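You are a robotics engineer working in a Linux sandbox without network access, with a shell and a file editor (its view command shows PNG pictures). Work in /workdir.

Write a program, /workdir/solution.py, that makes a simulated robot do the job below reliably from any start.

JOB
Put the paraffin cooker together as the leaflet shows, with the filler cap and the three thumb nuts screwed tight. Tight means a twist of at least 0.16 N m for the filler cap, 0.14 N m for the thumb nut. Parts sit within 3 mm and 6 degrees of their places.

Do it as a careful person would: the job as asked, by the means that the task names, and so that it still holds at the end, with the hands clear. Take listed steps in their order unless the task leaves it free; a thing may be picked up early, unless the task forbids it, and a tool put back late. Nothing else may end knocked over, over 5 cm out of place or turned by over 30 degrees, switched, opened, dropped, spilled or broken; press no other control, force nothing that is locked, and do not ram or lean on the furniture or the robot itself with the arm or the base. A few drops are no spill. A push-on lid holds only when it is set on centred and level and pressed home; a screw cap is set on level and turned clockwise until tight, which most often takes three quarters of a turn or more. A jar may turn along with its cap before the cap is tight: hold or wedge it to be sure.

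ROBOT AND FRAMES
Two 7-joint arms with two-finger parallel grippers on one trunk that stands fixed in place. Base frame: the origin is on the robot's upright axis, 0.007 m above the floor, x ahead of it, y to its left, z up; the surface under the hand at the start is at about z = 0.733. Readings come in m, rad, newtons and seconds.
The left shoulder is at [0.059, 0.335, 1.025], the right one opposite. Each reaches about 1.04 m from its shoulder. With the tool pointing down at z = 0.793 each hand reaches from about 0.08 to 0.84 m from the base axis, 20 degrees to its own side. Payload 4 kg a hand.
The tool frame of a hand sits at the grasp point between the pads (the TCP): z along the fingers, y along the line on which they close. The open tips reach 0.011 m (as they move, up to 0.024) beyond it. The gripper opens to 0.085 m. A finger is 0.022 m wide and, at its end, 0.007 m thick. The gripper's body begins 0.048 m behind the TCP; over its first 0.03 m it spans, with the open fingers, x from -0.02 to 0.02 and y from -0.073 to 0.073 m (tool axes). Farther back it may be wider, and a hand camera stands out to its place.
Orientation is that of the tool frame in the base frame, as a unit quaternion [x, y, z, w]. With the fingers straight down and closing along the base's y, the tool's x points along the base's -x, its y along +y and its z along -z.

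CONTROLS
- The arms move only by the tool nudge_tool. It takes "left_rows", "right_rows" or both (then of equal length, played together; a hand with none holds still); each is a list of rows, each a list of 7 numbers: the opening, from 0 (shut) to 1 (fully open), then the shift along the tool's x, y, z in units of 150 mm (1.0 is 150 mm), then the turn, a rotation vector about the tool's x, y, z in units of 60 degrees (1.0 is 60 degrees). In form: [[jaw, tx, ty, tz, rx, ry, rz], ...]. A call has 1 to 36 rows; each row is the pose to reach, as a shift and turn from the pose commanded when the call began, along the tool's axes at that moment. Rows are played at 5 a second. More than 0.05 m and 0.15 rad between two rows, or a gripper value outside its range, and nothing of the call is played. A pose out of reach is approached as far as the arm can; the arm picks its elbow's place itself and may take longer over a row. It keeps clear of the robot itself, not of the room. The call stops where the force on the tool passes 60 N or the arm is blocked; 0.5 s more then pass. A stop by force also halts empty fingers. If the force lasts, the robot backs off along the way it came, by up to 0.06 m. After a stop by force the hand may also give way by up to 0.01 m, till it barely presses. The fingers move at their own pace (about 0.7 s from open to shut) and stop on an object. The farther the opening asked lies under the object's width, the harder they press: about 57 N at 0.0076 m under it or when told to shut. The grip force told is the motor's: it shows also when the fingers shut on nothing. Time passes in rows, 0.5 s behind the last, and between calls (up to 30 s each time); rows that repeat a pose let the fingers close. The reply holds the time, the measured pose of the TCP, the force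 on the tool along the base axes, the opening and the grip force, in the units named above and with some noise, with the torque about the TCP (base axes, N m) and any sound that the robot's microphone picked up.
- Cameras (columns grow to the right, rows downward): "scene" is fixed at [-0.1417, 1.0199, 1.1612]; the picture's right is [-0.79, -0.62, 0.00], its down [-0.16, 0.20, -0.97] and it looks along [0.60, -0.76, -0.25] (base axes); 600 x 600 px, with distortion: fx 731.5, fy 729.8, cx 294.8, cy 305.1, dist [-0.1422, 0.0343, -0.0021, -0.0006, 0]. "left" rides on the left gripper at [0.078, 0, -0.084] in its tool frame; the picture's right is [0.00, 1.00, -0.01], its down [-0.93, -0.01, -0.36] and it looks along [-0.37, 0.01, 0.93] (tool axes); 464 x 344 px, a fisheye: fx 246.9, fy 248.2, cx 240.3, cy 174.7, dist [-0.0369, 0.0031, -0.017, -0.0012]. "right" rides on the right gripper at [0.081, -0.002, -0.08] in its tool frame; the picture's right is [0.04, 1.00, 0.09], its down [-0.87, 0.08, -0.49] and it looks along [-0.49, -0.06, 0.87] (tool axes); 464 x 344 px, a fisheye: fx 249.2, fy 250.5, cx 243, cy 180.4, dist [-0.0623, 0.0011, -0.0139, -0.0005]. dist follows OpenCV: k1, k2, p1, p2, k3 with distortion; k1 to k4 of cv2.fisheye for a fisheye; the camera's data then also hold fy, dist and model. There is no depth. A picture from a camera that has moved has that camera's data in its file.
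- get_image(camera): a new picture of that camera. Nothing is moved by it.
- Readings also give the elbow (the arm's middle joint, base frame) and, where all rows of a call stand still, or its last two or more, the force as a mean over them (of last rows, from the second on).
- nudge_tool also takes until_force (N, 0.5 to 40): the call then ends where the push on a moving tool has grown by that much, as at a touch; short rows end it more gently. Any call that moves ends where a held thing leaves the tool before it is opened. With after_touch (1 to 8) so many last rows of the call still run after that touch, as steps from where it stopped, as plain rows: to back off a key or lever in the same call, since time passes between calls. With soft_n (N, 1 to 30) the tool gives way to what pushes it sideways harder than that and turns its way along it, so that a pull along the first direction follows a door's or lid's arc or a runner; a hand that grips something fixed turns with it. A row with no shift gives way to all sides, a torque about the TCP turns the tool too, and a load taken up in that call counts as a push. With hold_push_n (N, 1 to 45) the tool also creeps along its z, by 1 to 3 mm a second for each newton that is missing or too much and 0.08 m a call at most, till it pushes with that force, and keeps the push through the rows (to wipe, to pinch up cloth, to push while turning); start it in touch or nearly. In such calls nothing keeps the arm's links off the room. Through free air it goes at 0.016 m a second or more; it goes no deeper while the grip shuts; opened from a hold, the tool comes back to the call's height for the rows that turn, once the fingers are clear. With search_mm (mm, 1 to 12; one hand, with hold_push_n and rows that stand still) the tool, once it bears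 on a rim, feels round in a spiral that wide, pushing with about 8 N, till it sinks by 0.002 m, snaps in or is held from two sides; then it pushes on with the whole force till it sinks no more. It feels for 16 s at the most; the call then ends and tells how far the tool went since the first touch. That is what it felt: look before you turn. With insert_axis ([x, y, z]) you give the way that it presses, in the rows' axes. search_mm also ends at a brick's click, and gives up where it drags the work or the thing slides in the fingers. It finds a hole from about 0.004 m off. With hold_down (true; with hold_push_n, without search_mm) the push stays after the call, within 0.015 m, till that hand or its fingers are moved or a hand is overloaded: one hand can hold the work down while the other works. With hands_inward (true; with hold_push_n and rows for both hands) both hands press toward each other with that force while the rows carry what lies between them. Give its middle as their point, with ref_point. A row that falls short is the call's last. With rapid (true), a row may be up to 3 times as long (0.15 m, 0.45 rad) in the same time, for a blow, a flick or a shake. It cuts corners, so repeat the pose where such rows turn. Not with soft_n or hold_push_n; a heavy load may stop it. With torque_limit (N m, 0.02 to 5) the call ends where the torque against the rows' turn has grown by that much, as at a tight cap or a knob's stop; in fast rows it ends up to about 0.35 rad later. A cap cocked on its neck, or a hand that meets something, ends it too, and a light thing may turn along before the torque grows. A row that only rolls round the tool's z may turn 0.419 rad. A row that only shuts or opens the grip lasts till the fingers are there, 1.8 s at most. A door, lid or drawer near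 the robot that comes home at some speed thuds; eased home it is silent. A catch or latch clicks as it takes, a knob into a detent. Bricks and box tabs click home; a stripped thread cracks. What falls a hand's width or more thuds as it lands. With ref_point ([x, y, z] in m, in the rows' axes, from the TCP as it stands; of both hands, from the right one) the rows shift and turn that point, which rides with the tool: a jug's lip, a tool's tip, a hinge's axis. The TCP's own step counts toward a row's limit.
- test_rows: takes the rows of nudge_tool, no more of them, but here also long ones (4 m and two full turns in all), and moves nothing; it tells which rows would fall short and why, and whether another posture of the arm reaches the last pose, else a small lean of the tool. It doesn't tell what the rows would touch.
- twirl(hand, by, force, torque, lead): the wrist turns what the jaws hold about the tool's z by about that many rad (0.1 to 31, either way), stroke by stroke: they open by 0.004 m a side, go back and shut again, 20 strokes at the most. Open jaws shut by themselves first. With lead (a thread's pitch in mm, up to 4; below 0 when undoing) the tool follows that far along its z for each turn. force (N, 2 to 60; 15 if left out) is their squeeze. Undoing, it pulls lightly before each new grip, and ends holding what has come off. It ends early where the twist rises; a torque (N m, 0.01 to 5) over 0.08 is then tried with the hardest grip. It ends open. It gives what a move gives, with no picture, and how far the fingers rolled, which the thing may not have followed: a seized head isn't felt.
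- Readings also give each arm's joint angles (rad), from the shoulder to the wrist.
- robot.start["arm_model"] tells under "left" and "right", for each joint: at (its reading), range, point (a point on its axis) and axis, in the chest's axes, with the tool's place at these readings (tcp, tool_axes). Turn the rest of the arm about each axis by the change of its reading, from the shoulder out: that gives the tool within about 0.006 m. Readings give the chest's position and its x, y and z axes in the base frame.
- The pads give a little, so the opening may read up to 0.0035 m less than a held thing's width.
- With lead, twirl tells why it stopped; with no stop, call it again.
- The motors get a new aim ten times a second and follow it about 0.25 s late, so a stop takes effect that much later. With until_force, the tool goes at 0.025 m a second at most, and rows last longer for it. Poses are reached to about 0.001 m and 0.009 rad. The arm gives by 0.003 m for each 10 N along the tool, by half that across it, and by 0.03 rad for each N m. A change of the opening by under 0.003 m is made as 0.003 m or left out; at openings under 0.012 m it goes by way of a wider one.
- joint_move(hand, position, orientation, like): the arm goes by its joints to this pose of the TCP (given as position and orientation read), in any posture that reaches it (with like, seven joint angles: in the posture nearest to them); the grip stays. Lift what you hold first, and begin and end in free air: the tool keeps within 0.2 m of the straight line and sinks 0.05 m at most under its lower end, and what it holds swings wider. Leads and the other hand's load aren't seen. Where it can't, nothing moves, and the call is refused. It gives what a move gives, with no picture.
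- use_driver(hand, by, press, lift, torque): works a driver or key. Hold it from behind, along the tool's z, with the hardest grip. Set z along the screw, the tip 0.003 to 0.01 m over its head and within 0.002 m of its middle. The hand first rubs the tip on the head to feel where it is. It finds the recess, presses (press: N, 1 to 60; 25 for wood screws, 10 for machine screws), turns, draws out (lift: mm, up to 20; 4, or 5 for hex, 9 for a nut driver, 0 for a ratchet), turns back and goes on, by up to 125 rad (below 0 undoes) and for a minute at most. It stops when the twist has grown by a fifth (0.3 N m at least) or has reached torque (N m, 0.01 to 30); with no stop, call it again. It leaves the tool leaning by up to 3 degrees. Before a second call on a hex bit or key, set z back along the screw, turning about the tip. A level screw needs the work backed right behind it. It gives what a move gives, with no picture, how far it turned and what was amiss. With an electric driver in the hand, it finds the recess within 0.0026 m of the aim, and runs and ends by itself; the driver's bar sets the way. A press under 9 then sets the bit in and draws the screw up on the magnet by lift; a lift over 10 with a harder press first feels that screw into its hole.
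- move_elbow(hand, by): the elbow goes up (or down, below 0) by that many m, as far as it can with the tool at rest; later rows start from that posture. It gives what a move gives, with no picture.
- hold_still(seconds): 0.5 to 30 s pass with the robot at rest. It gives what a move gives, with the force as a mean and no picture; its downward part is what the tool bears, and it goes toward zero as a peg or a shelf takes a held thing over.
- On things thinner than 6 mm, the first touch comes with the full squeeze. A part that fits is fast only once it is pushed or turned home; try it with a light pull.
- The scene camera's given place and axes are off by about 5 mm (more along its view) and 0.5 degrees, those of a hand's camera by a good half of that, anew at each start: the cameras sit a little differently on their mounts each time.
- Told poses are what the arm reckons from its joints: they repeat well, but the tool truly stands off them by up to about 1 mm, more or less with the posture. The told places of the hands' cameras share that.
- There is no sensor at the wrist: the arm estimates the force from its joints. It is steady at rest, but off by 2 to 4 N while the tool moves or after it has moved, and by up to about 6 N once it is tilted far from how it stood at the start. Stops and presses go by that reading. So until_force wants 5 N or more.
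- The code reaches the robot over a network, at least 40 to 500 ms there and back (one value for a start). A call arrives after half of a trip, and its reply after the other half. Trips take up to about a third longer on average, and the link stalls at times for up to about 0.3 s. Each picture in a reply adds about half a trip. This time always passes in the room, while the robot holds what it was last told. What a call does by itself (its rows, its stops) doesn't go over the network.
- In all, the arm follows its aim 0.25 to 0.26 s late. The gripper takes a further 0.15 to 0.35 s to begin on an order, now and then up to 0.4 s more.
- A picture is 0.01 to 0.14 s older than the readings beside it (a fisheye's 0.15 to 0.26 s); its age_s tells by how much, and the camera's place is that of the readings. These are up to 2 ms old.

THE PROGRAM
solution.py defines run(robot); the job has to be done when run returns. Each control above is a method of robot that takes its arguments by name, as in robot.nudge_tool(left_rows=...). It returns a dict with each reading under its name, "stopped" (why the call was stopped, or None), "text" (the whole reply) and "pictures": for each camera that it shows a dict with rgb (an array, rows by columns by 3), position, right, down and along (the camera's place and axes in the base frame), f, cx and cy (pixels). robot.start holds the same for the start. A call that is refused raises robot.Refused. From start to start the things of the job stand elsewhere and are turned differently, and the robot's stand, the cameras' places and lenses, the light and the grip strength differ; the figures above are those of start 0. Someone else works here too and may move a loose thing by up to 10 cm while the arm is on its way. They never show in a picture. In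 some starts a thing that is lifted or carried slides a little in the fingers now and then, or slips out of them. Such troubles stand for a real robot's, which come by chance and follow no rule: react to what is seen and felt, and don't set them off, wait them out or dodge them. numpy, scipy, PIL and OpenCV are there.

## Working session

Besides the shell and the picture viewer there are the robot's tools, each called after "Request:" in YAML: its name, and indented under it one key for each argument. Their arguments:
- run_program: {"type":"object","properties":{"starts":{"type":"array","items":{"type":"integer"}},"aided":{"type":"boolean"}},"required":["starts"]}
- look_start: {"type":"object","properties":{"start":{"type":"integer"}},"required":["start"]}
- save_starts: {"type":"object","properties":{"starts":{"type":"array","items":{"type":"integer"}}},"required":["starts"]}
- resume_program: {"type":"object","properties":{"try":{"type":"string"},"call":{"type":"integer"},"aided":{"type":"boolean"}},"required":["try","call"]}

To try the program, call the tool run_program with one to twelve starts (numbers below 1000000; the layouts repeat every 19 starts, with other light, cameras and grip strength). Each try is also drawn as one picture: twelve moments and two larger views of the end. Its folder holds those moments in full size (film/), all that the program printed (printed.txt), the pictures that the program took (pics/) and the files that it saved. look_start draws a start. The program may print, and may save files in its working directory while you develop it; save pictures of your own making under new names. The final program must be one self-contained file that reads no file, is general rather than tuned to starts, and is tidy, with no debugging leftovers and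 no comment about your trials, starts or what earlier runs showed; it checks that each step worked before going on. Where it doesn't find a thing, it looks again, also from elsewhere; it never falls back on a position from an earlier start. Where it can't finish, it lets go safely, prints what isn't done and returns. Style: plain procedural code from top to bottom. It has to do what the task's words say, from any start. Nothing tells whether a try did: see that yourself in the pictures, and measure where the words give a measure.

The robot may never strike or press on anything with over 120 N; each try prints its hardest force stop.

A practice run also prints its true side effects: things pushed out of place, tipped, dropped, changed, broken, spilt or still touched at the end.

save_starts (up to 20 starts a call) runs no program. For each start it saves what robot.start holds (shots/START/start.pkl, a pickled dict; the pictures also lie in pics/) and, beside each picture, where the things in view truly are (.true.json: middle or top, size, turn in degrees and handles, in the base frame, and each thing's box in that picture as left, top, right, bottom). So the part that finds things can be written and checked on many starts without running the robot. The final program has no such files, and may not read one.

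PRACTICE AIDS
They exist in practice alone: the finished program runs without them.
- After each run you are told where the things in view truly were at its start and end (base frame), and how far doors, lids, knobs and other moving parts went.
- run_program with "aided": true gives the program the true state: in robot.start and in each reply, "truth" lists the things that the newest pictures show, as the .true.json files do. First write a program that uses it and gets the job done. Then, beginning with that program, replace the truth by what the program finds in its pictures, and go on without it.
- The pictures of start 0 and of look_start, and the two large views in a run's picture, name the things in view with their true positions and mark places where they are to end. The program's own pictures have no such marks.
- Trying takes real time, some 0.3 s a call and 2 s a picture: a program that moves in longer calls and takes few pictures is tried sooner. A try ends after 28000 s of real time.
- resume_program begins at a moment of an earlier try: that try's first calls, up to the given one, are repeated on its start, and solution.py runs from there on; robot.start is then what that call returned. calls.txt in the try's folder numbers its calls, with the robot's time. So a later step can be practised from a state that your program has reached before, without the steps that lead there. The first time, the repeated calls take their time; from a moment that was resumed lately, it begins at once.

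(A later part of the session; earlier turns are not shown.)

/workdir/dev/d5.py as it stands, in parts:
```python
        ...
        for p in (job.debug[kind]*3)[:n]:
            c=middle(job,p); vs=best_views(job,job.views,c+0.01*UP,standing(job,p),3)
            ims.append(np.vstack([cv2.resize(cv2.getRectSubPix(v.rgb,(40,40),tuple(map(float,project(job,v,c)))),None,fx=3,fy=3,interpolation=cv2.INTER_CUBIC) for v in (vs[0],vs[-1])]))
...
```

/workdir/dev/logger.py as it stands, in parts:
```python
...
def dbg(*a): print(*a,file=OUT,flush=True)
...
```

View /workdir/v/a.png

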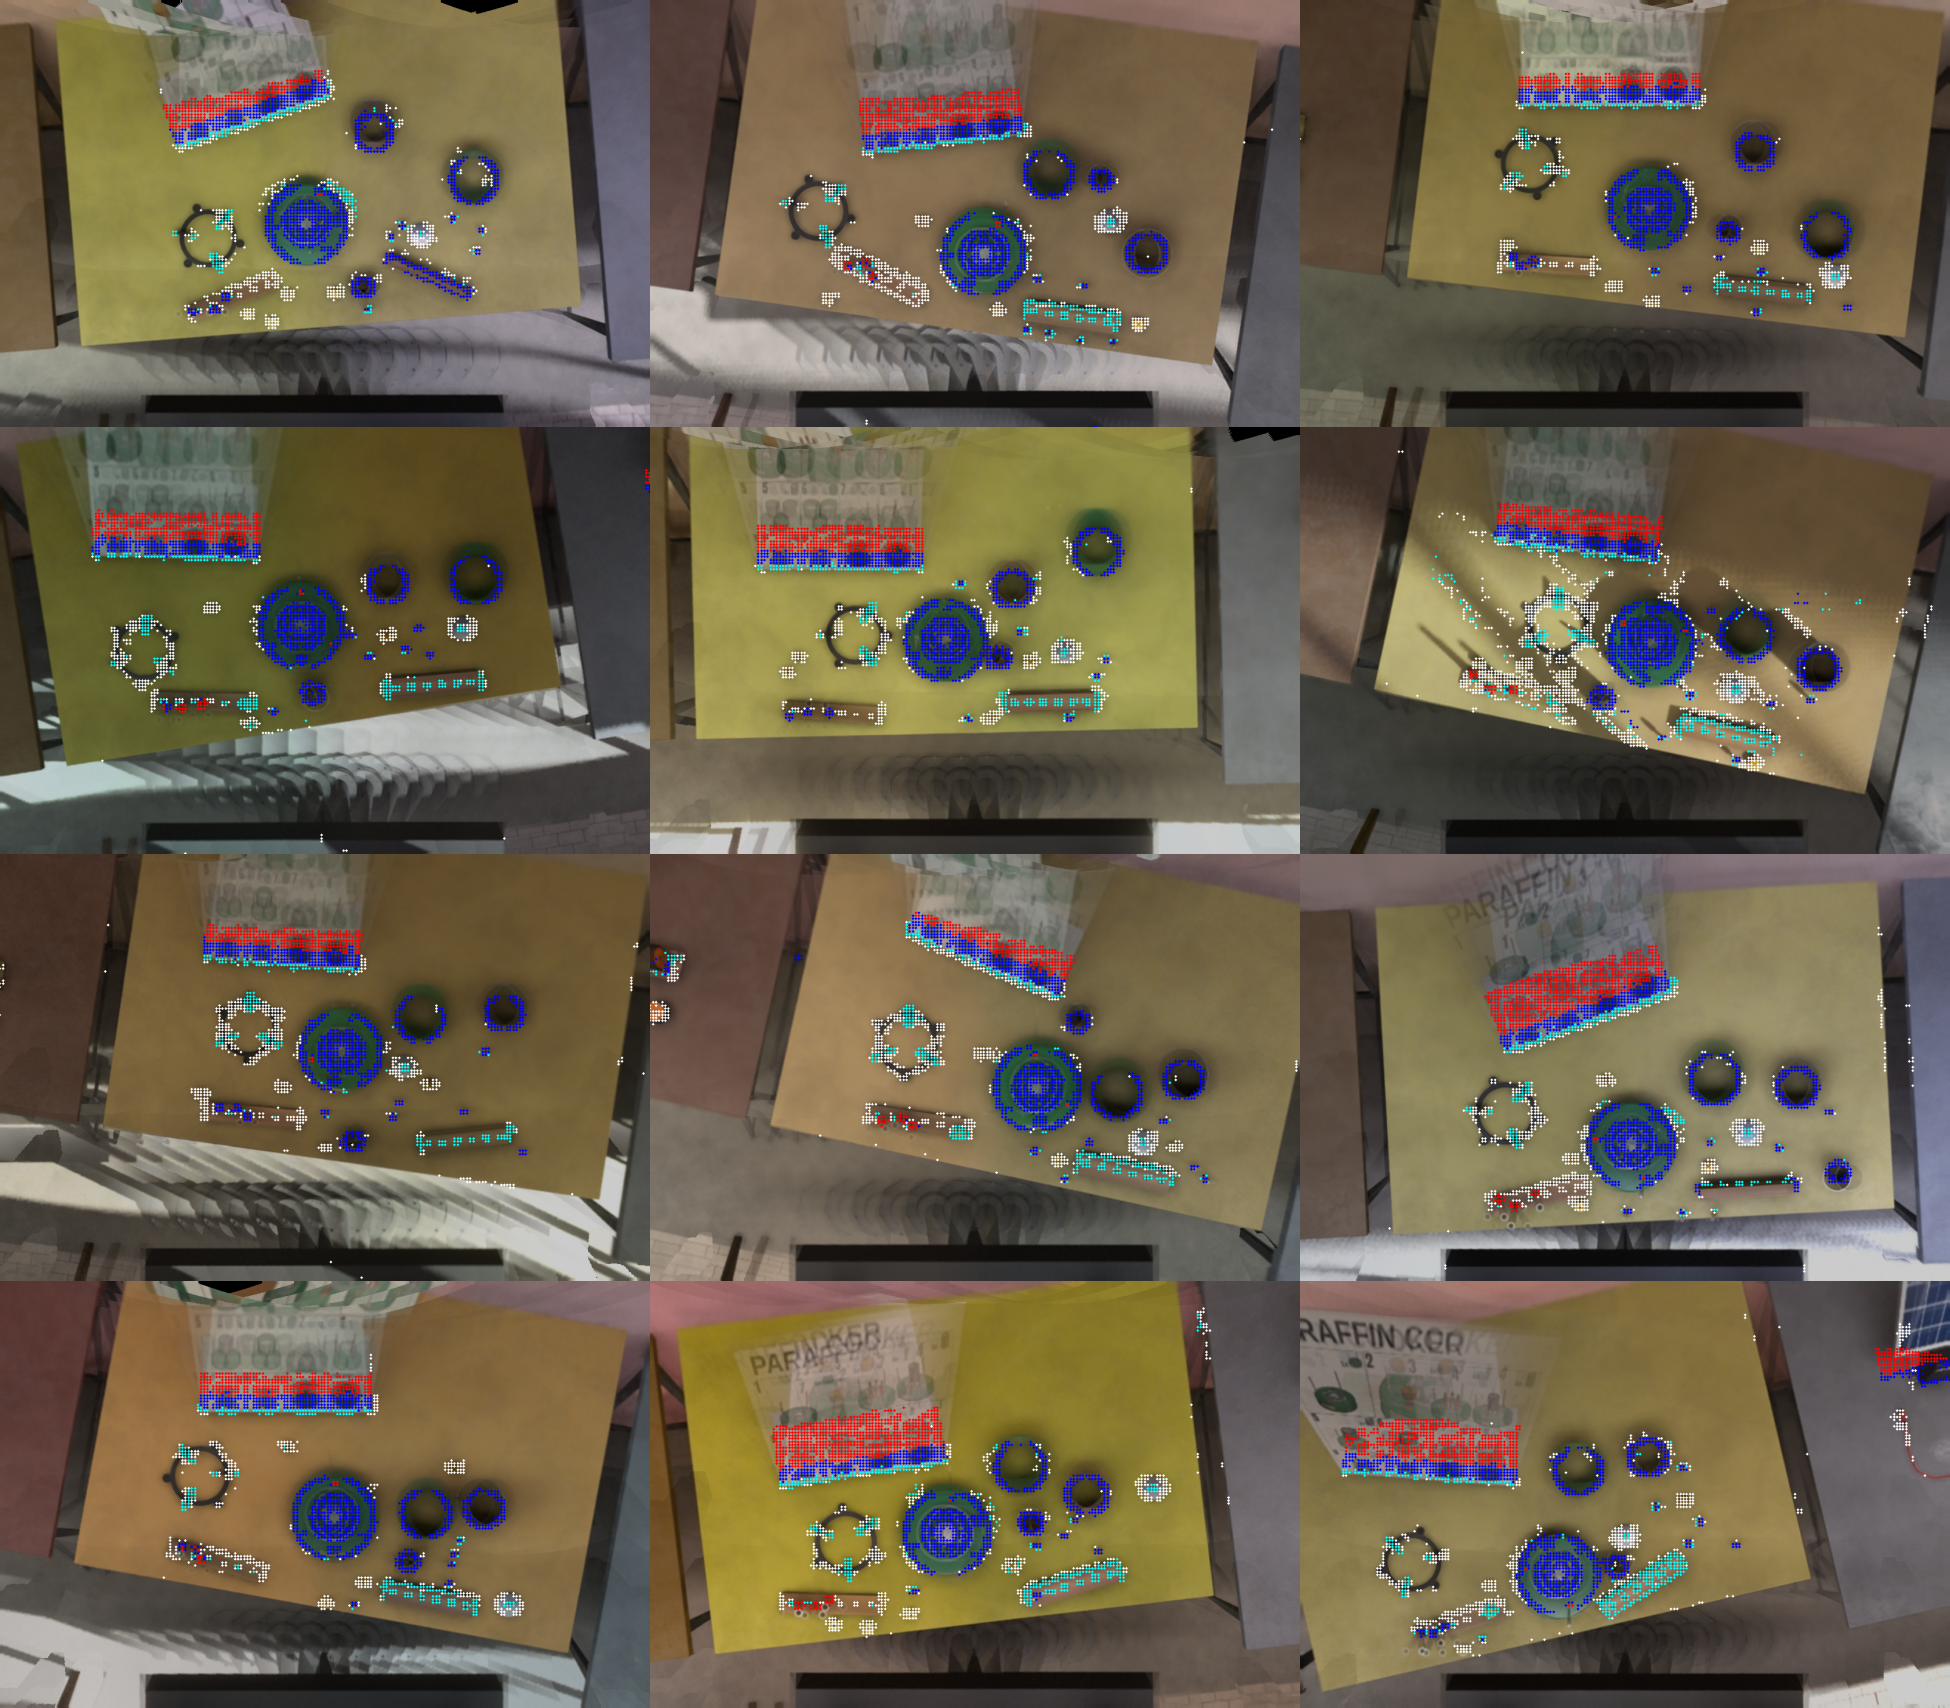

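```bash
cd /workdir/dev; sed -i 's/standing(job,p),3)/(),3)/' d5.py
export OMP_NUM_THREADS=1; (python d5.py a 19 21 22 23 24 25 > /tmp/o1 2>&1 & python d5.py b 26 27 28 34 36 37 > /tmp/o2 2>&1; wait); tail -n +3 /tmp/o1; tail -n +7 /tmp/o2
```

```text
== 21 13 {}
stan 0.55+ 0.10- 0.10- | chim 0.51+ 0.18- 0.18- | wide 0.66+ 0.18- 0.18- | narr 0.64+ 0.23- 0.18- | spre 0.73+ 0.19- 0.18- | spac 0.64+ 0.62+ 0.62+ 0.17- 0.16- | cap 0.72+ 0.37- 0.34- | nut 0.66?0 0.65?-1 0.60?-0 0.22?10 0.22?11 | wick 0.56+ 0.55+ 0.53+ 0.53+ 0.53+ 0.51+ 0.20- 0.20- | 
== 22 13 {}
stan 0.68+ 0.09- 0.09- | chim 0.53+ 0.18- 0.16- | wide 0.55+ 0.20- 0.14- | narr 0.65+ 0.19- 0.18- | spre 0.79+ 0.16- 0.15- | spac 0.66+ 0.66+ 0.64+ 0.15- 0.09- | cap 0.66+ 0.38- 0.34- | nut 0.62?-1 0.59?-1 0.59?-1 0.25?10 0.22?10 | wick 0.50+ 0.50+ 0.49+ 0.46+ 0.44+ 0.44+ 0.19- 0.19- | 
== 23 14 {}
stan 0.65+ 0.12- 0.11- | chim 0.50+z3 0.17- | wide 0.52+ 0.15- 0.14- | narr 0.55+ 0.15- 0.12- | spre 0.73+ 0.20- 0.19- | spac 0.54+ 0.50+ 0.49+ 0.14- 0.13- | cap 0.63+ 0.29- 0.26- | nut 0.52?-1 0.49?-1 0.47?12 0.26?7 0.24?10 | wick 0.51+ 0.49+ 0.49+ 0.49+ 0.42+ 0.36+ 0.21- 0.19- | 
== 24 14 {}
stan 0.70+ 0.11- 0.10- | chim 0.57+ 0.17- 0.09- | wide 0.59+ 0.15- 0.14- | narr 0.69+ 0.17- 0.15- | spre 0.74+ 0.19- 0.14- | spac 0.64+ 0.61+ 0.59+ 0.20- 0.19- | cap 0.62+ 0.34- 0.34- | nut 0.62?-1 0.61?-1 0.58?-0 0.21?5 0.18?11 | wick 0.51+ 0.49+ 0.47+ 0.46+ 0.42+ 0.42+ 0.18- 0.14- | 
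== 25 14 {}
stan 0.64+ 0.13- | chim 0.49+ 0.16- 0.15- | wide 0.57+ 0.15- 0.14- | narr 0.71+ 0.18- 0.17- | spre 0.68+ 0.17- 0.17- | spac 0.64+ 0.58+ 0.57+ 0.16- 0.15- | cap 0.50+ 0.36- 0.30- | nut 0.66?-1 0.60?-0 0.51?-1 0.28?11 0.24?10 | wick 0.50+ 0.41+ 0.39+ 0.36+ 0.34+ 0.33+ 0.16- 0.16- | 
== 34 13 {}
stan 0.69+ 0.10- 0.10- | chim 0.53+ 0.17- 0.17- | wide 0.65+ 0.19- 0.14- | narr 0.68+ 0.17- 0.17- | spre 0.83+ 0.17- 0.16- | spac 0.61+ 0.61+ 0.53+ 0.14- 0.12- | cap 0.63+ 0.37- 0.36- | nut 0.61?2 0.61?-1 0.56?0 0.24?11 0.24?11 | wick 0.54+ 0.48+ 0.47+ 0.46+ 0.46+ 0.38+z4 0.18- 0.17- | 
== 36 14 {}
stan 0.71+ 0.10- | chim 0.53+ 0.19- 0.18- | wide 0.66+ 0.19- 0.17- | narr 0.72+ 0.20- 0.18- | spre 0.76+ 0.19- 0.18- | spac 0.68+ 0.64+ 0.64+ 0.11- 0.11- | cap 0.69+ 0.39- 0.34- | nut 0.71?-0 0.70?-1 0.67?-0 0.27?11 0.23?11 | wick 0.51+ 0.49+ 0.47+ 0.44+ 0.42+ 0.40+ 0.22- 0.16- | 
== 37 13 {}
stan 0.68+ 0.12- 0.10- | chim 0.52+ 0.21- | wide 0.54+ 0.18- 0.16- | narr 0.69+ 0.16- | spre 0.74+ 0.18- 0.16- | spac 0.64+ 0.61+ 0.57+ 0.14- 0.13- | cap 0.71+ 0.42- 0.38- | nut 0.69?-0 0.68?-0 0.67?11 0.25?11 0.18?-1 | wick 0.52+ 0.52+ 0.49+ 0.49+z3 0.48+ 0.45+ 0.19- 0.18- | 
```

View /workdir/v/b.png

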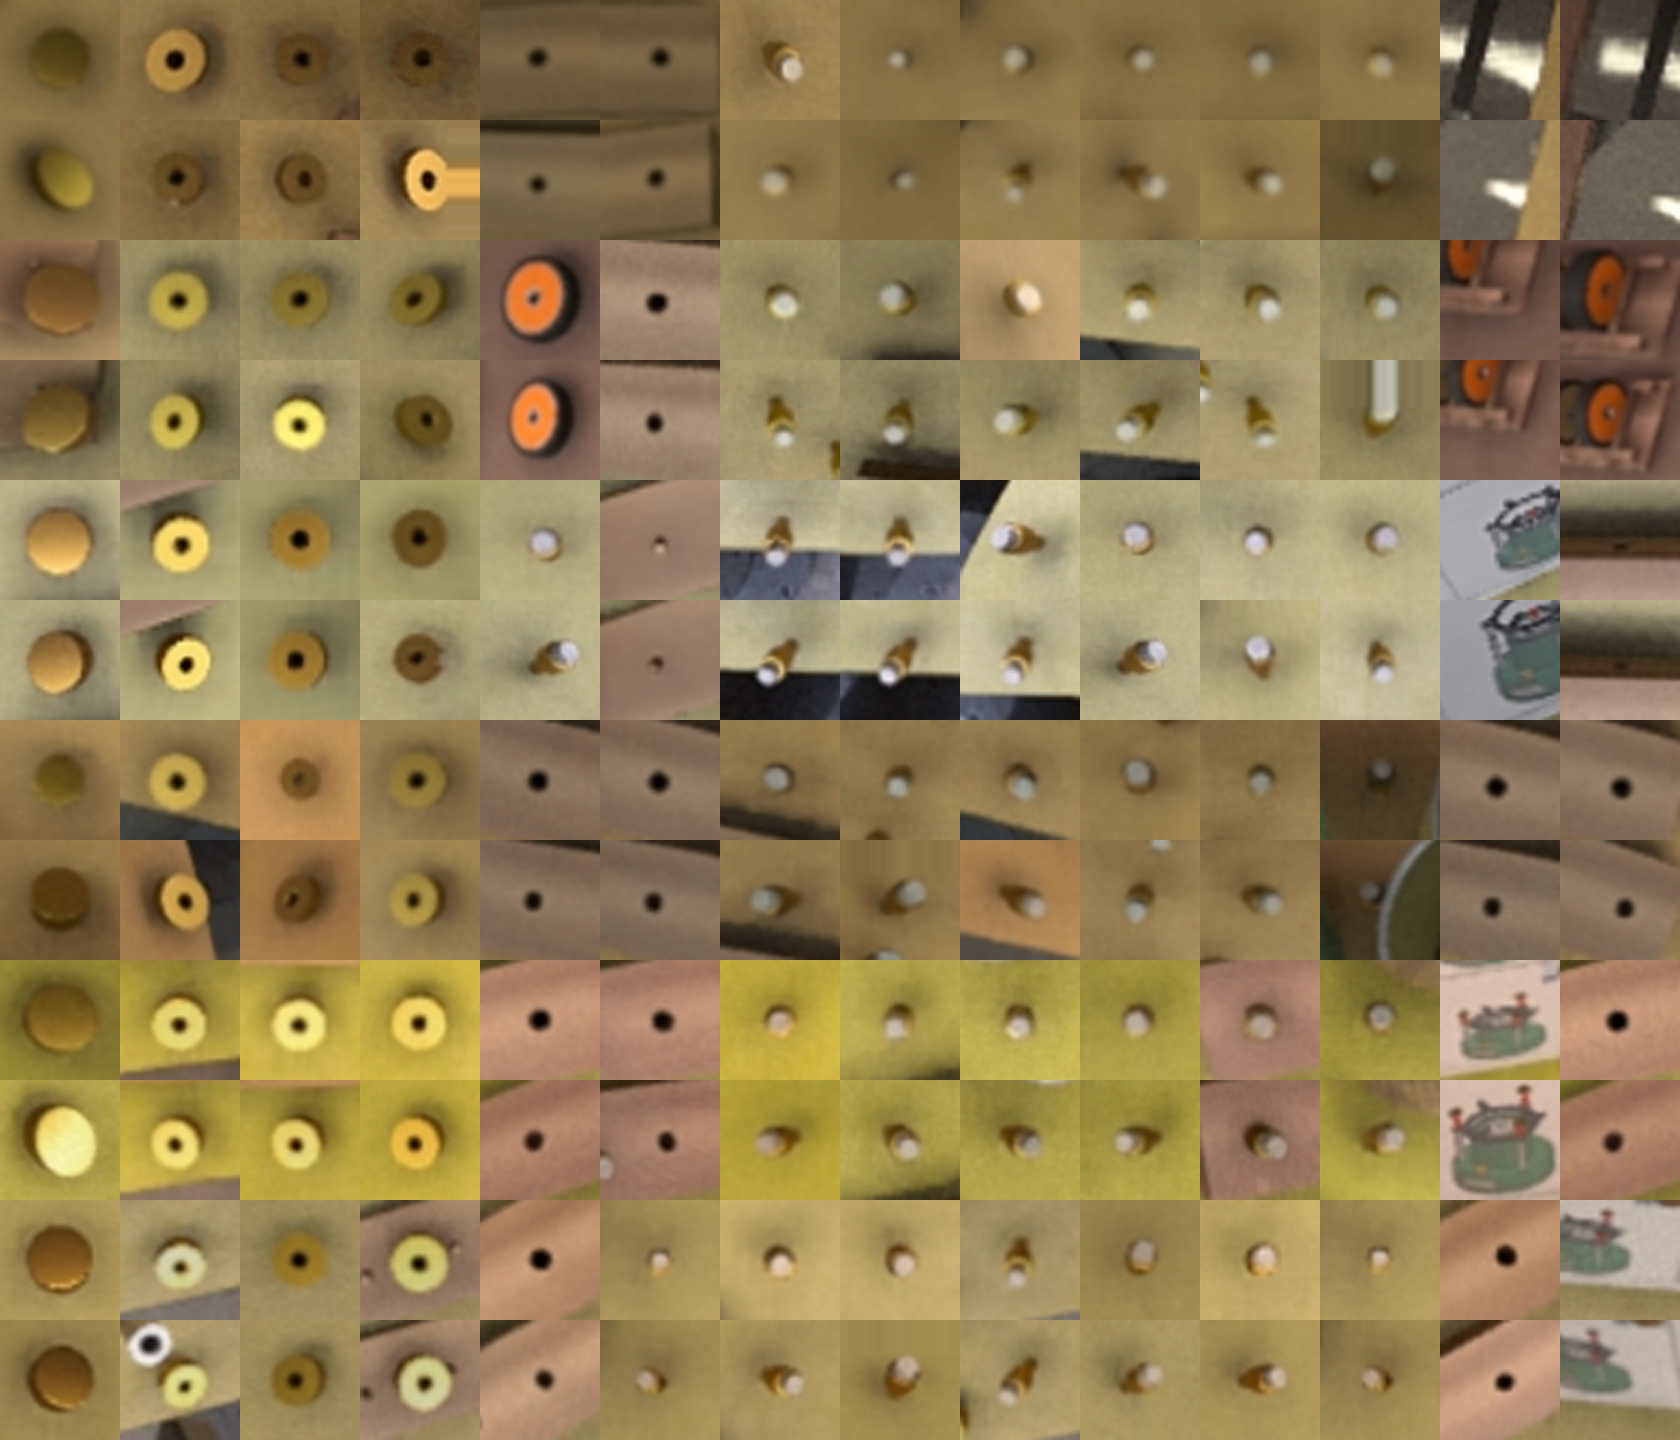

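```bash
cd /workdir/dev; sed -n '/^def run/,$p' x4.py; for r in 011 012; do echo == $r; cut -c1-230 ../runs/${r}_start1/dbg.txt | head -70; done
```

```text
def run(robot):
    job=new_job(robot); vars(job).update(STATE); dbg(_tm.ctime())
    try:
        part=[p for p in job.fitted if p.kind=='nut'][1]; part.pose=shifted(part.pose,0.0075*UP); h='right'; w=0.033; job.jaw[h]=w
        st(job,h,'start')
        def G(y): return frame((job.tank@part.pose)[:3,3])@spun(y)@grip_pose(job,'nut',0)
        travel(job,h,shifted(G(1.9),0.02*UP)); st(job,h,'free'); see_tank(job,h,snapshot(job,h)); st(job,h,'pic')
        move(job,h,G(1.9),step=0.01); st(job,h,'down')
        set_jaw(job,h,0); st(job,h,'shut')
        play(job,h,[G(y) for y in np.arange(1.6,-1.2,-0.3)],rapid=True); st(job,h,f'turn {angles(job,h,measured(job,h))[2]}')
        set_jaw(job,h,w); st(job,h,'open')
        play(job,h,[G(y) for y in np.linspace(-1.1,1.9,8)[1:]],rapid=True); st(job,h,f'back {angles(job,h,measured(job,h))[2]}')
        see_tank(job,h,snapshot(job,h))
        rows(job,h,[(0.02,measured(job,h))]+[(0.02,G(y)) for y in np.linspace(1.9,-1.1,8)[1:]],rapid=True,torque_limit=0.4); st(job,h,f'shut+turn {angles(job,h,measured(job,h))[2]}')
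        y0=angles(job,h,measured(job,h))[2]
        rows(job,h,[(w,measured(job,h))]+[(w,G(y)) for y in np.linspace(y0,1.9,8)[1:]],rapid=True); st(job,h,f'open+back {angles(job,h,measured(job,h))[2]}')
        see_tank(job,h,snapshot(job,h))
        move(job,h,shifted(measured(job,h),0.05*UP)); st(job,h,'up')
        move(job,h,shifted(measured(job,h),0.05*UP)); st(job,h,'up')
    finally: dump(); dbg(_tm.ctime())
== 011
Mon Jan  4 12:44:40 2027
start r t 718.5 W 4 p [0.3012, -0.6203, 1.0807] F [0.0, 0.8, 0.0] [-0.05, 0.2, 0.13] w 0.03 0.1 {'arm_model': {'left': {'at': [0.14608, 0.36181, -0.56339, 1.2528, 0.19024, 1.57917, 2.46336], 'range': [[-3.05433, 3.05433], [-2.1991
free r t 724.3 W 8 p [0.5228, -0.1497, 0.9752] F [0.1, -1.2, -1.9] [0.0, -0.05, 0.04] w 0.0331 0.0 
  tank 0 [-0.4 -0.1  0.4  0.  -0.  -0.2] 0.52 1804
pic r t 724.3 W 9 p [0.5228, -0.1497, 0.9752] F [0.1, -1.2, -1.9] [0.0, -0.05, 0.04] w 0.0331 0.0 
down r t 726.1 W 10 p [0.5239, -0.1509, 0.9445] F [-0.2, -0.8, 0.7] [-0.03, 0.04, 0.11] w 0.0331 0.1 
shut r t 727.6 W 14 p [0.5238, -0.1509, 0.9445] F [-0.3, -1.2, 0.3] [-0.01, 0.07, 0.11] w 0.0222 56.9 
turn -1.1027859933635538 r t 730.8 W 27 p [0.5233, -0.1496, 0.9438] F [-2.5, 0.3, -0.9] [0.13, -0.06, 0.06] w 0.0222 56.8 
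open r t 732.2 W 30 p [0.5236, -0.1499, 0.9438] F [-0.2, -1.8, -0.3] [0.19, -0.09, -0.03] w 0.0331 0.1 
back 1.8973753498636712 r t 735.2 W 32 p [0.5236, -0.1511, 0.9441] F [-0.7, -1.8, -1.3] [0.22, -0.02, 0.13] w 0.0331 0.2 
  tank 1 [-0.1  0.7  0.8 -0.   0.   0.5] 0.46 1830
shut+turn -1.0955824331118174 r t 739.8 W 50 p [0.524, -0.1501, 0.944] F [-0.8, 1.5, -0.3] [0.02, -0.17, -0.09] w 0.023 20.7 
open+back 1.894585103949526 r t 744.0 W 54 p [0.5236, -0.1482, 0.9453] F [0.5, -2.1, -1.6] [0.11, 0.13, 0.2] w 0.0331 0.1 
  tank 2 [ 0.6  0.2 -0.5 -0.   0.  -0.4] 0.47 1841
up r t 745.6 W 56 p [0.5233, -0.1485, 0.9962] F [1.0, -2.1, -1.0] [0.29, 0.1, 0.01] w 0.0331 0.1 
up r t 747.4 W 57 p [0.5234, -0.1492, 1.0451] F [-0.2, -1.1, 0.4] [-0.12, 0.0, 0.04] w 0.0331 0.0 
Mon Jan  4 12:45:33 2027
== 012
Mon Jan  4 12:46:32 2027
start r t 718.5 W 4 p [0.3012, -0.6203, 1.0807] F [0.0, 0.8, 0.0] [-0.05, 0.2, 0.13] w 0.03 0.1 {'arm_model': {'left': {'at': [0.14608, 0.36181, -0.56339, 1.2528, 0.19024, 1.57917, 2.46336], 'range': [[-3.05433, 3.05433], [-2.1991
plan l t 718.5 W 6 p [0.3005, 0.6201, 1.0811] F [0.3, -0.3, -0.9] [-0.01, 0.1, 0.14] w 0.03 0.1 {'arm_model': {'left': {'at': [0.14608, 0.36181, -0.56339, 1.2528, 0.19024, 1.57917, 2.46336], 'range': [[-3.05433, 3.05433], [-2.1991
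over l t 730.6 W 14 p [0.5227, 0.0342, 0.8472] F [-0.2, -0.6, -1.4] [-0.46, -0.12, 0.33] w 0.0121 0.0 
free r t 736.5 W 19 p [0.5232, -0.1503, 0.9752] F [-0.5, -1.7, -0.4] [0.12, -0.07, -0.07] w 0.0331 0.0 
  tank 0 [-0.4 -0.2  0.6  0.  -0.  -0.1] 0.51 1792
down r t 738.3 W 21 p [0.5236, -0.1508, 0.945] F [-0.3, -1.0, -0.3] [0.12, 0.06, 0.17] w 0.0331 0.2 
air -1.8973753498636712 r t 741.9 W 23 p [0.5229, -0.1499, 0.9444] F [0.3, -0.7, -1.0] [0.01, 0.01, 0.28] w 0.0331 0.2 
touch l t 743.6 W 33 p [0.5229, 0.0342, 0.8342] F [1.4, -0.9, 0.1] [-0.22, -0.11, 0.11] w 0.0121 0.0 {'stopped': "stopped in row 4 (left hand): the force on the tool changed by as much as was asked; the commanded pose now lies on 
press l t 744.6 W 52 p [0.5228, 0.0343, 0.834] F [-0.1, 1.5, 13.5] [-0.29, -0.06, 0.12] w 0.0121 0.1 
air r t 745.9 W 75 p [0.524, -0.1504, 0.9447] F [0.6, -0.5, -1.1] [-0.13, -0.13, 0.11] w 0.0331 0.1 
shut r t 747.5 W 104 p [0.5236, -0.1505, 0.9444] F [-1.1, -0.7, -1.5] [-0.08, -0.07, 0.11] w 0.023 56.5 
turn r t 748.9 W 130 p [0.5232, -0.1504, 0.9441] F [-2.4, -5.1, 0.3] [0.09, -0.14, 0.06] w 0.0226 56.5 
open r t 751.1 W 171 p [0.523, -0.1502, 0.9443] F [0.0, -0.5, -2.0] [0.07, 0.01, 0.1] w 0.0328 0.1 
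holder shut l t 753.1 W 208 p [0.5228, 0.0336, 0.8338] F [1.1, -0.1, 13.1] [-0.38, 0.04, 0.09] w 0.0 46.8 
holder shut l t 754.2 W 227 p [0.5228, 0.0336, 0.8338] F [1.1, -0.1, 13.2] [-0.37, 0.04, 0.11] w 0.0 46.6 
Mon Jan  4 12:50:15 2027
```

```bash
cd /workdir/dev; sed -n '/^def run/,$p' x2.py | cut -c1-220; for r in 008 009; do echo == $r; python - <<E
import re
for l in open('../runs/${r}_start1/dbg.txt').read().splitlines()[:75]:
    l=re.sub(r' W \d+','',l); l=re.sub(r'p \[[-\d.]+, [-\d.]+, ','z[',l); l=l.replace("{'stopped': ","").replace('stopped in row','row')
    print(l[:150])
E
done
```

```text
def run(robot):
    job=new_job(robot); vars(job).update(STATE)
    try:
        for i,part in enumerate([p for p in job.fitted if p.kind=='nut']):
            part.floor=part.pose[2,3]; part.pose=shifted(part.pose,0.0065*UP); part.most=20
            screw(job,part,0.002,(3,0.6,0.4)[i],(4,7,21)[i])
    finally: dump()
== 008
start r t 91.2 z[0.8415] F [-3.1, -2.0, 14.7] [-0.17, 0.16, 0.06] w 0.0285 56.5 {'arm_model': {'left': {'at': [0.14608, 0.36181, -0.56339, 1.2528, 0.1
0.35 0.004 r t 93.0 z[0.8413] F [-0.3, -0.4, 4.6] [0.21, -0.02, 0.17] w 0.0285 56.4 
0.70 -0.001 r t 94.9 z[0.8412] F [0.8, 0.3, 5.6] [-0.06, 0.18, 0.11] w 0.0285 56.6 
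1.05 0.006 r t 96.7 z[0.841] F [-0.1, -1.4, 6.4] [0.18, 0.02, 0.13] w 0.0285 56.8 
back r t 104.8 z[0.8368] F [0.8, -0.2, -1.3] [-0.2, 0.11, 0.09] w 0.0371 0.1 
shut r t 106.4 z[0.837] F [0.1, -1.1, -0.8] [-0.24, 0.08, 0.08] w 0.0285 56.6 
1.40 0.005 r t 108.3 z[0.8369] F [0.6, -1.9, 7.0] [0.03, 0.43, 0.12] w 0.0285 56.8 
1.75 -0.005 r t 110.1 z[0.8368] F [2.3, -0.1, 5.3] [-0.24, 0.17, 0.03] w 0.0285 56.9 
2.10 -0.000 r t 111.9 z[0.8366] F [2.7, 1.0, 5.0] [-0.1, 0.05, 0.11] w 0.0285 56.9 
2.45 0.002 r t 113.8 z[0.8364] F [0.0, -0.4, 8.3] [-0.14, -0.29, 0.1] w 0.0285 56.4 
2.80 0.004 r t 115.6 z[0.8363] F [1.2, -0.5, 6.0] [-0.16, 0.16, 0.03] w 0.0285 56.3 
3.15 -0.001 r t 117.4 z[0.8361] F [1.4, -2.9, 4.6] [-0.26, -0.25, 0.31] w 0.0285 57.4 
3.50 0.000 r t 119.3 z[0.8359] F [-0.3, -3.1, 8.2] [-0.23, 0.16, 0.2] w 0.0285 56.6 
3.85 -0.005 r t 121.1 z[0.8357] F [1.8, -1.7, 4.5] [-0.31, 0.26, 0.06] w 0.0285 56.4 
back r t 129.4 z[0.8337] F [0.0, 0.5, 5.5] [-0.45, 0.23, 0.12] w 0.0371 0.6 
shut r t 131.2 z[0.8346] F [0.0, -0.4, 5.9] [0.04, 0.07, 0.0] w 0.0289 56.5 
4.20 0.000 r t 133.0 z[0.8346] F [1.7, -0.2, 5.7] [-0.5, 0.24, 0.19] w 0.0289 56.5 
4.55 0.002 r t 134.8 z[0.8343] F [1.8, -1.2, 6.6] [-0.25, 0.4, 0.1] w 0.0289 57.1 
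4.90 0.003 r t 136.7 z[0.8343] F [-0.3, -1.5, 6.5] [-0.09, 0.24, 0.23] w 0.0289 56.8 
5.25 -0.003 r t 138.5 z[0.8343] F [-0.7, -1.4, 3.5] [-0.25, 0.08, 0.23] w 0.0289 57.0 
5.60 0.001 r t 140.3 z[0.8343] F [-0.6, -0.9, 6.3] [-0.13, -0.01, 0.12] w 0.0289 56.7 
5.95 -0.003 r t 142.2 z[0.8344] F [0.5, 0.9, 4.9] [-0.24, 0.29, 0.37] w 0.0289 56.6 
6.30 0.000 r t 144.0 z[0.8345] F [0.7, 2.5, 7.4] [-0.39, -0.12, 0.26] w 0.0289 57.0 
6.65 0.003 r t 145.8 z[0.8344] F [1.2, 0.2, 5.2] [0.35, 0.14, 0.18] w 0.0289 56.7 
back r t 154.6 z[0.8335] F [0.2, -1.7, 5.3] [0.11, 0.35, -0.03] w 0.0367 0.9 
shut r t 157.1 z[0.8345] F [-0.5, -0.7, 6.7] [-0.13, -0.02, 0.06] w 0.0 46.8 
7.00 0.312 r t 158.3 z[0.8345] F [1.4, -1.8, 2.1] [-0.02, 0.03, 0.02] w 0.0 47.4 'row 3 (right hand): the held thing left the tool; the commanded pose
clock: 158.3
left_position: [0.2985, 0.619, 1.0823]
left_orientation: [0.911, 0.411, 0.003, -0.001]
left_ft_force: [0.9, -0.7, -1.5]
left_ft_torque: [0.03, 0.2, -0.05]
left_opening: 0.0203
left_grip_force: 0.0
left_joint angles: [-1.269, 0.178, -0.464, 1.566, 0.08, 1.41, -0.051]
left_elbow: [0.0749, 0.4, 1.439]
right_position: [0.569, 0.0189, 0.8345]
right_orientation: [0.38, 0.925, 0.001, 0.0]
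right_ft_force: [1.4, -1.8, 2.1]
right_ft_torque: [-0.02, 0.03, 0.02]
right_opening: 0.0
right_grip_force: 47.4
right_joint angles: [0.414, 0.96, -0.421, 1.094, 0.374, 1.155, 1.541]
right_elbow: [0.3769, -0.198, 1.268]
right joints allow a turn about the tool's z of: [5.236, -1.745]
chest position: [0.0001, 0.0001, 1.0249]
chest axes: [[1.0, 0.0, 0.0], [0.0, 1.0, 0.0], [0.0, 0.0, 1.0]]
row 3 (right hand): the held thing left the tool; the commanded pose is now the measured one
back r t 162.2 z[0.8353] F [-0.3, 1.6, 1.7] [-0.11, -0.02, 0.05] w 0.0367 0.1 
shut r t 163.9 z[0.8348] F [-0.8, -1.1, 6.3] [-0.26, -0.04, -0.09] w 0.0 45.9 
7.35 -0.002 r t 165.9 z[0.8346] F [0.1, -1.5, 7.1] [-0.01, 0.09, 0.03] w 0.0 45.6 
7.70 0.002 r t 167.9 z[0.8343] F [1.3, -0.7, 6.5] [0.03, 0.03, 0.07] w 0.0 46.6 
8.05 -0.005 r t 169.8 z[0.8346] F [3.1, -2.3, 7.0] [0.1, 0.25, 0.14] w 0.0 46.6 
8.40 -0.001 r t 171.6 z[0.8345] F [1.0, 0.0, 4.7] [-0.24, 0.09, 0.16] w 0.0 46.8 
8.75 0.006 r t 173.4 z[0.8346] F [-0.3, 0.9, 6.2] [-0.14, -0.22, 0.04] w 0.0 46.5 
9.10 -0.001 r t 175.6 z[0.8346] F [0.7, -1.0, 5.5] [0.37, -0.39, 0.14] w 0.0 47.1 
9.45 -0.002 r t 177.4 z[0.8347] F [1.0, -1.3, 6.5] [0.0, 0.0, 0.02] w 0.0 46.8 
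9.80 0.008 r t 179.2 z[0.8346] F [1.3, -0.1, 4.5] [-0.16, -0.06, 0.09] w 0.0 46.6 
back r t 187.7 z[0.8335] F [-2.5, 1.1, 6.1] [-0.07, -0.19, 0.1] w 0.0371 0.0 
shut r t 189.9 z[0.8348] F [1.3, 0.2, 8.1] [-0.06, 0.15, 0.03] w 0.0 46.8 
10.15 0.251 r t 191.2 z[0.8344] F [0.5, -1.2, 1.6] [0.02, 0.12, -0.05] w 0.0 44.9 'row 4 (right hand): the held thing left the tool; the commanded pos
clock: 191.2
left_position: [0.2985, 0.619, 1.0823]
left_orientation: [0.911, 0.412, 0.003, -0.001]
left_ft_force: [0.6, 0.0, -2.1]
left_ft_torque: [-0.06, 0.14, 0.06]
left_opening: 0.0203
left_grip_force: 0.0
left_joint angles: [-1.267, 0.176, -0.464, 1.566, 0.079, 1.41, -0.051]
left_elbow: [0.0761, 0.3999, 1.439]
right_position: [0.5685, 0.0173, 0.8344]
right_orientation: [0.408, 0.913, -0.003, -0.003]
right_ft_force: [0.5, -1.2, 1.6]
right_ft_torque: [0.02, 0.12, -0.05]
right_opening: 0.0
== 009
== nut left 5.171965454530002 22 [-0.0008 -0.001   0.4283] [0.8436 0.0959 1.6851] [ 0.5942 -0.1565  0.8353] 2.355424165725708
over r t 732.5 z[0.8465] F [-0.2, -2.2, -0.9] [-0.01, -0.01, -0.09] w 0.0 43.8 
touch r t 734.2 z[0.8344] F [1.2, -1.7, 2.4] [-0.3, -0.09, 0.25] w 0.0 43.8 "row 4 (right hand): the force on the tool changed by as much as was asked
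[ 0.2 -0.4 -0.9 -0.2 -0.1  0.2]
press r t 735.8 z[0.8344] F [-0.3, -2.6, 8.8] [-0.26, -0.03, 0.26] w 0.0 47.0 
  tank 0 [-0.9  0.3  0.3 -0.   0.   0. ] 0.53 1517
down l t 744.2 z[0.9429] F [1.8, -0.4, 1.1] [0.0, 0.14, -0.02] w 0.0331 0.0 
back l t 748.2 z[0.9431] F [0.5, -0.3, -0.6] [-0.22, 0.1, 0.11] w 0.0331 0.1 
  tank 1 [-0.  -0.2 -0.5 -0.   0.   0. ] 0.52 2066
shut l t 750.1 z[0.9434] F [-0.8, 1.0, -0.3] [-0.19, 0.17, 0.18] w 0.0215 56.8 
0.4 [1.2 0.1] l t 751.6 z[0.9433] F [0.9, 0.4, 3.0] [0.01, 0.09, 0.02] w 0.0215 56.7 
0.8 [1.3 0. ] l t 753.0 z[0.9433] F [0.7, 0.5, 5.2] [0.01, 0.03, 0.06] w 0.0215 56.7 
1.2 [ 1.3 -0. ] l t 754.5 z[0.9432] F [-2.1, 0.7, 7.6] [0.27, -0.22, 0.13] w 0.0215 56.5 
1.6 [ 1.4 -0.1] l t 755.9 z[0.9431] F [-1.0, 1.5, 9.0] [0.0, 0.01, 0.06] w 0.0215 56.6 
2.0 [1.5 0.1] l t 757.3 z[0.9431] F [-1.1, 1.0, 11.8] [0.03, 0.07, 0.04] w 0.0215 56.7 
2.1 [ 1.4 -0.1] l t 758.2 z[0.943] F [-0.5, 3.5, 12.6] [-0.16, 0.03, 0.05] w 0.0215 56.5 
holder r t 758.2 z[0.8344] F [0.3, -2.6, 8.4] [-0.25, -0.03, 0.3] w 0.0 47.3 
back l t 765.9 z[0.9416] F [0.1, -0.4, -1.0] [-0.03, -0.21, -0.11] w 0.0308 0.1 
  tank 2 [ 0.3  0.1  0.6 -0.   0.   0.1] 0.52 2028
shut l t 767.7 z[0.9415] F [0.2, -1.3, -1.0] [0.04, -0.23, -0.04] w 0.023 56.9 
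2.5 [-0.6 -0. ] l t 769.1 z[0.9414] F [-2.8, -0.5, 0.0] [-0.02, -0.13, 0.04] w 0.023 56.2 
2.9 [-0.3  0.3] l t 770.5 z[0.9416] F [-2.1, 2.2, -1.9] [-0.21, -0.04, 0.11] w 0.023 56.7 
3.3 [-0.4 -0.1] l t 772.1 z[0.9414] F [-0.9, 3.2, -0.1] [-0.05, 0.25, 0.07] w 0.023 56.7 
3.7 [-0.2  0.1] l t 773.5 z[0.9415] F [-2.4, 2.9, -1.7] [-0.04, 0.11, 0.07] w 0.023 56.6 
4.1 [-0.1  0.1] l t 775.0 z[0.9414] F [-0.4, 1.7, -3.2] [0.14, 0.38, 0.04] w 0.023 57.1 
4.2 [-0.1  0. ] l t 775.8 z[0.9414] F [-1.1, 3.3, -2.9] [-0.14, -0.05, 0.26] w 0.023 56.8 
holder r t 775.8 z[0.8343] F [0.7, -3.2, 8.5] [-0.17, -0.16, 0.24] w 0.0 46.8 
back l t 783.6 z[0.9409] F [0.1, -0.2, 0.6] [-0.17, -0.1, 0.25] w 0.0308 0.1 
  tank 3 [ 0.2 -0.5 -0.3 -0.  -0.   0.5] 0.52 2039
shut l t 785.6 z[0.9412] F [1.3, -1.5, 0.4] [-0.3, -0.02, 0.18] w 0.023 57.0 
4.6 [ 0. -0.] l t 787.1 z[0.9411] F [1.7, -0.4, -0.7] [-0.39, 0.0, -0.02] w 0.023 56.8 
5.0 [ 0.1 -0.2] l t 788.5 z[0.941] F [3.1, -1.0, -0.1] [-0.47, -0.02, 0.02] w 0.023 56.3 
5.4 [0.1 0. ] l t 789.9 z[0.9409] F [0.4, -1.7, 1.1] [-0.21, 0.09, 0.12] w 0.023 56.8 
5.8 [0.1 0.1] l t 791.4 z[0.9408] F [1.0, -3.9, 0.6] [-0.11, 0.26, 0.06] w 0.023 57.0 
6.2 [0.3 0. ] l t 792.8 z[0.9408] F [2.1, -4.1, 1.6] [0.05, 0.1, 0.22] w 0.023 56.9 
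6.3 [0.3 0. ] l t 793.6 z[0.9408] F [0.1, -4.8, 2.0] [-0.02, 0.2, 0.03] w 0.023 56.6 
holder r t 793.6 z[0.8344] F [0.7, -1.6, 8.5] [-0.1, -0.07, 0.18] w 0.0 46.9 
back l t 801.6 z[0.9409] F [-0.4, 0.2, 0.1] [-0.22, -0.2, 0.08] w 0.0308 0.1 
  tank 4 [-0.5  1.1  0.4 -0.  -0.  -0.1] 0.51 2045
shut l t 803.3 z[0.9409] F [-2.2, 1.8, 0.1] [-0.08, -0.22, 0.03] w 0.0215 56.5 
6.7 [-0.   0.1] l t 804.8 z[0.9408] F [-2.1, 3.2, -0.3] [-0.16, 0.09, -0.03] w 0.0215 56.9 
7.1 [ 0. -0.] l t 806.2 z[0.9407] F [-2.9, 2.2, 0.3] [-0.09, -0.08, -0.01] w 0.0215 56.6 
7.5 [0.1 0.1] l t 807.6 z[0.9406] F [-4.2, 4.5, 1.7] [-0.01, 0.05, 0.17] w 0.0215 56.6 
7.9 [ 0.1 -0. ] l t 809.0 z[0.9405] F [-0.2, 3.8, 1.3] [-0.39, 0.19, 0.1] w 0.0215 56.7 
8.3 [0.4 0.1] l t 810.6 z[0.9407] F [-0.9, 4.1, 1.4] [-0.2, -0.05, 0.17] w 0.0215 56.0 
8.4 [0.4 0.2] l t 811.4 z[0.9407] F [0.3, 3.0, 1.1] [-0.09, 0.15, 0.08] w 0.0215 56.9 
holder r t 811.4 z[0.8344] F [1.3, -2.4, 8.4] [-0.13, -0.07, 0.23] w 0.0 46.9 
back l t 818.7 z[0.9401] F [-0.4, 0.4, -0.6] [-0.13, -0.09, -0.03] w 0.0308 0.0 
  tank 5 [-0.  -1.1 -0.4 -0.  -0.   0.4] 0.51 2017
shut l t 820.8 z[0.9401] F [0.7, -1.7, -1.0] [-0.22, -0.17, -0.11] w 0.023 56.8 
8.8 [ 0.6 -0.2] l t 822.2 z[0.9403] F [1.7, -0.9, -1.5] [-0.25, 0.08, 0.07] w 0.023 57.2 
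9.2 [ 0.6 -0.1] l t 823.6 z[0.9402] F [0.7, 0.4, 3.2] [-0.07, 0.01, 0.05] w 0.023 56.2 
9.6 [ 0.6 -0.1] l t 825.0 z[0.9401] F [0.3, 0.7, 4.0] [-0.27, 0.04, 0.17] w 0.023 56.9 
10.0 [0.6 0.1] l t 826.5 z[0.94] F [-0.3, -0.4, 3.8] [-0.03, 0.3, 0.02] w 0.023 56.5 
10.4 [ 0.8 -0.1] l t 827.9 z[0.94] F [-1.0, 1.0, 5.1] [-0.08, 0.05, 0.18] w 0.023 56.2 
10.5 [0.8 0. ] l t 828.7 z[0.94] F [-2.7, 1.0, 7.6] [-0.02, 0.17, 0.11] w 0.023 56.7 
holder r t 828.7 z[0.8344] F [0.6, -2.2, 8.3] [-0.14, -0.11, 0.33] w 0.0 46.9 
back l t 836.4 z[0.94] F [0.9, -1.4, -1.3] [-0.05, 0.04, -0.11] w 0.0316 0.1 
  tank 6 [-0.7  0.3 -0.2 -0.  -0.   0.3] 0.5 2039
shut l t 838.3 z[0.9396] F [0.7, -0.9, -1.2] [-0.06, 0.04, -0.07] w 0.023 57.2 
10.9 [ 0.7 -0.1] l t 839.7 z[0.9395] F [-0.3, 1.4, 1.7] [-0.06, 0.08, -0.11] w 0.023 56.8 
11.3 [ 0.7 -0.1] l t 841.2 z[0.9394] F [2.6, 0.5, 0.8] [-0.28, 0.21, 0.02] w 0.023 56.8 
11.7 [ 0.7 -0.1] l t 842.6 z[0.9393] F [3.0, -0.4, 3.0] [-0.3, 0.28, -0.03] w 0.023 57.1 
12.1 [0.8 0.1] l t 844.0 z[0.9392] F [1.9, -0.1, 4.7] [-0.19, 0.17, 0.02] w 0.023 56.6 
12.5 [0.9 0.1] l t 845.5 z[0.9392] F [3.3, -2.3, 4.5] [0.02, 0.27, 0.05] w 0.023 56.9 
12.6 [ 0.9 -0.2] l t 846.3 z[0.9392] F [2.4, -2.6, 7.3] [-0.06, 0.08, -0.04] w 0.023 56.5 
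holder r t 846.3 z[0.8344] F [0.4, -1.9, 8.6] [-0.13, -0.1, 0.32] w 0.0 46.8 
back l t 854.1 z[0.9393] F [0.9, 0.0, -0.2] [-0.02, 0.15, 0.04] w 0.0308 0.1 
  tank 7 [-0.8 -0.5  0.  -0.   0.  -0. ] 0.49 2020
shut l t 856.0 z[0.9394] F [0.8, 0.0, -0.2] [0.0, 0.13, 0.03] w 0.0215 56.9 
13.0 [ 1.2 -0.1] l t 857.4 z[0.9394] F [1.0, -0.5, 2.1] [-0.06, 0.09, 0.03] w 0.0215 56.9 
13.4 [1.3 0. ] l t 858.9 z[0.9393] F [0.5, 2.4, 3.6] [-0.12, 0.29, -0.07] w 0.0215 56.6 
13.8 [1.3 0. ] l t 860.3 z[0.9392] F [1.9, 1.8, 7.2] [-0.08, 0.25, 0.17] w 0.0215 57.1 
14.2 [1.3 0.3] l t 861.7 z[0.9391] F [1.8, 3.5, 8.3] [-0.13, 0.15, 0.03] w 0.0215 56.7 
14.6 [ 1.4 -0.2] l t 863.1 z[0.939] F [2.8, 3.4, 12.2] [0.22, 0.14, 0.05] w 0.0215 57.3 
```

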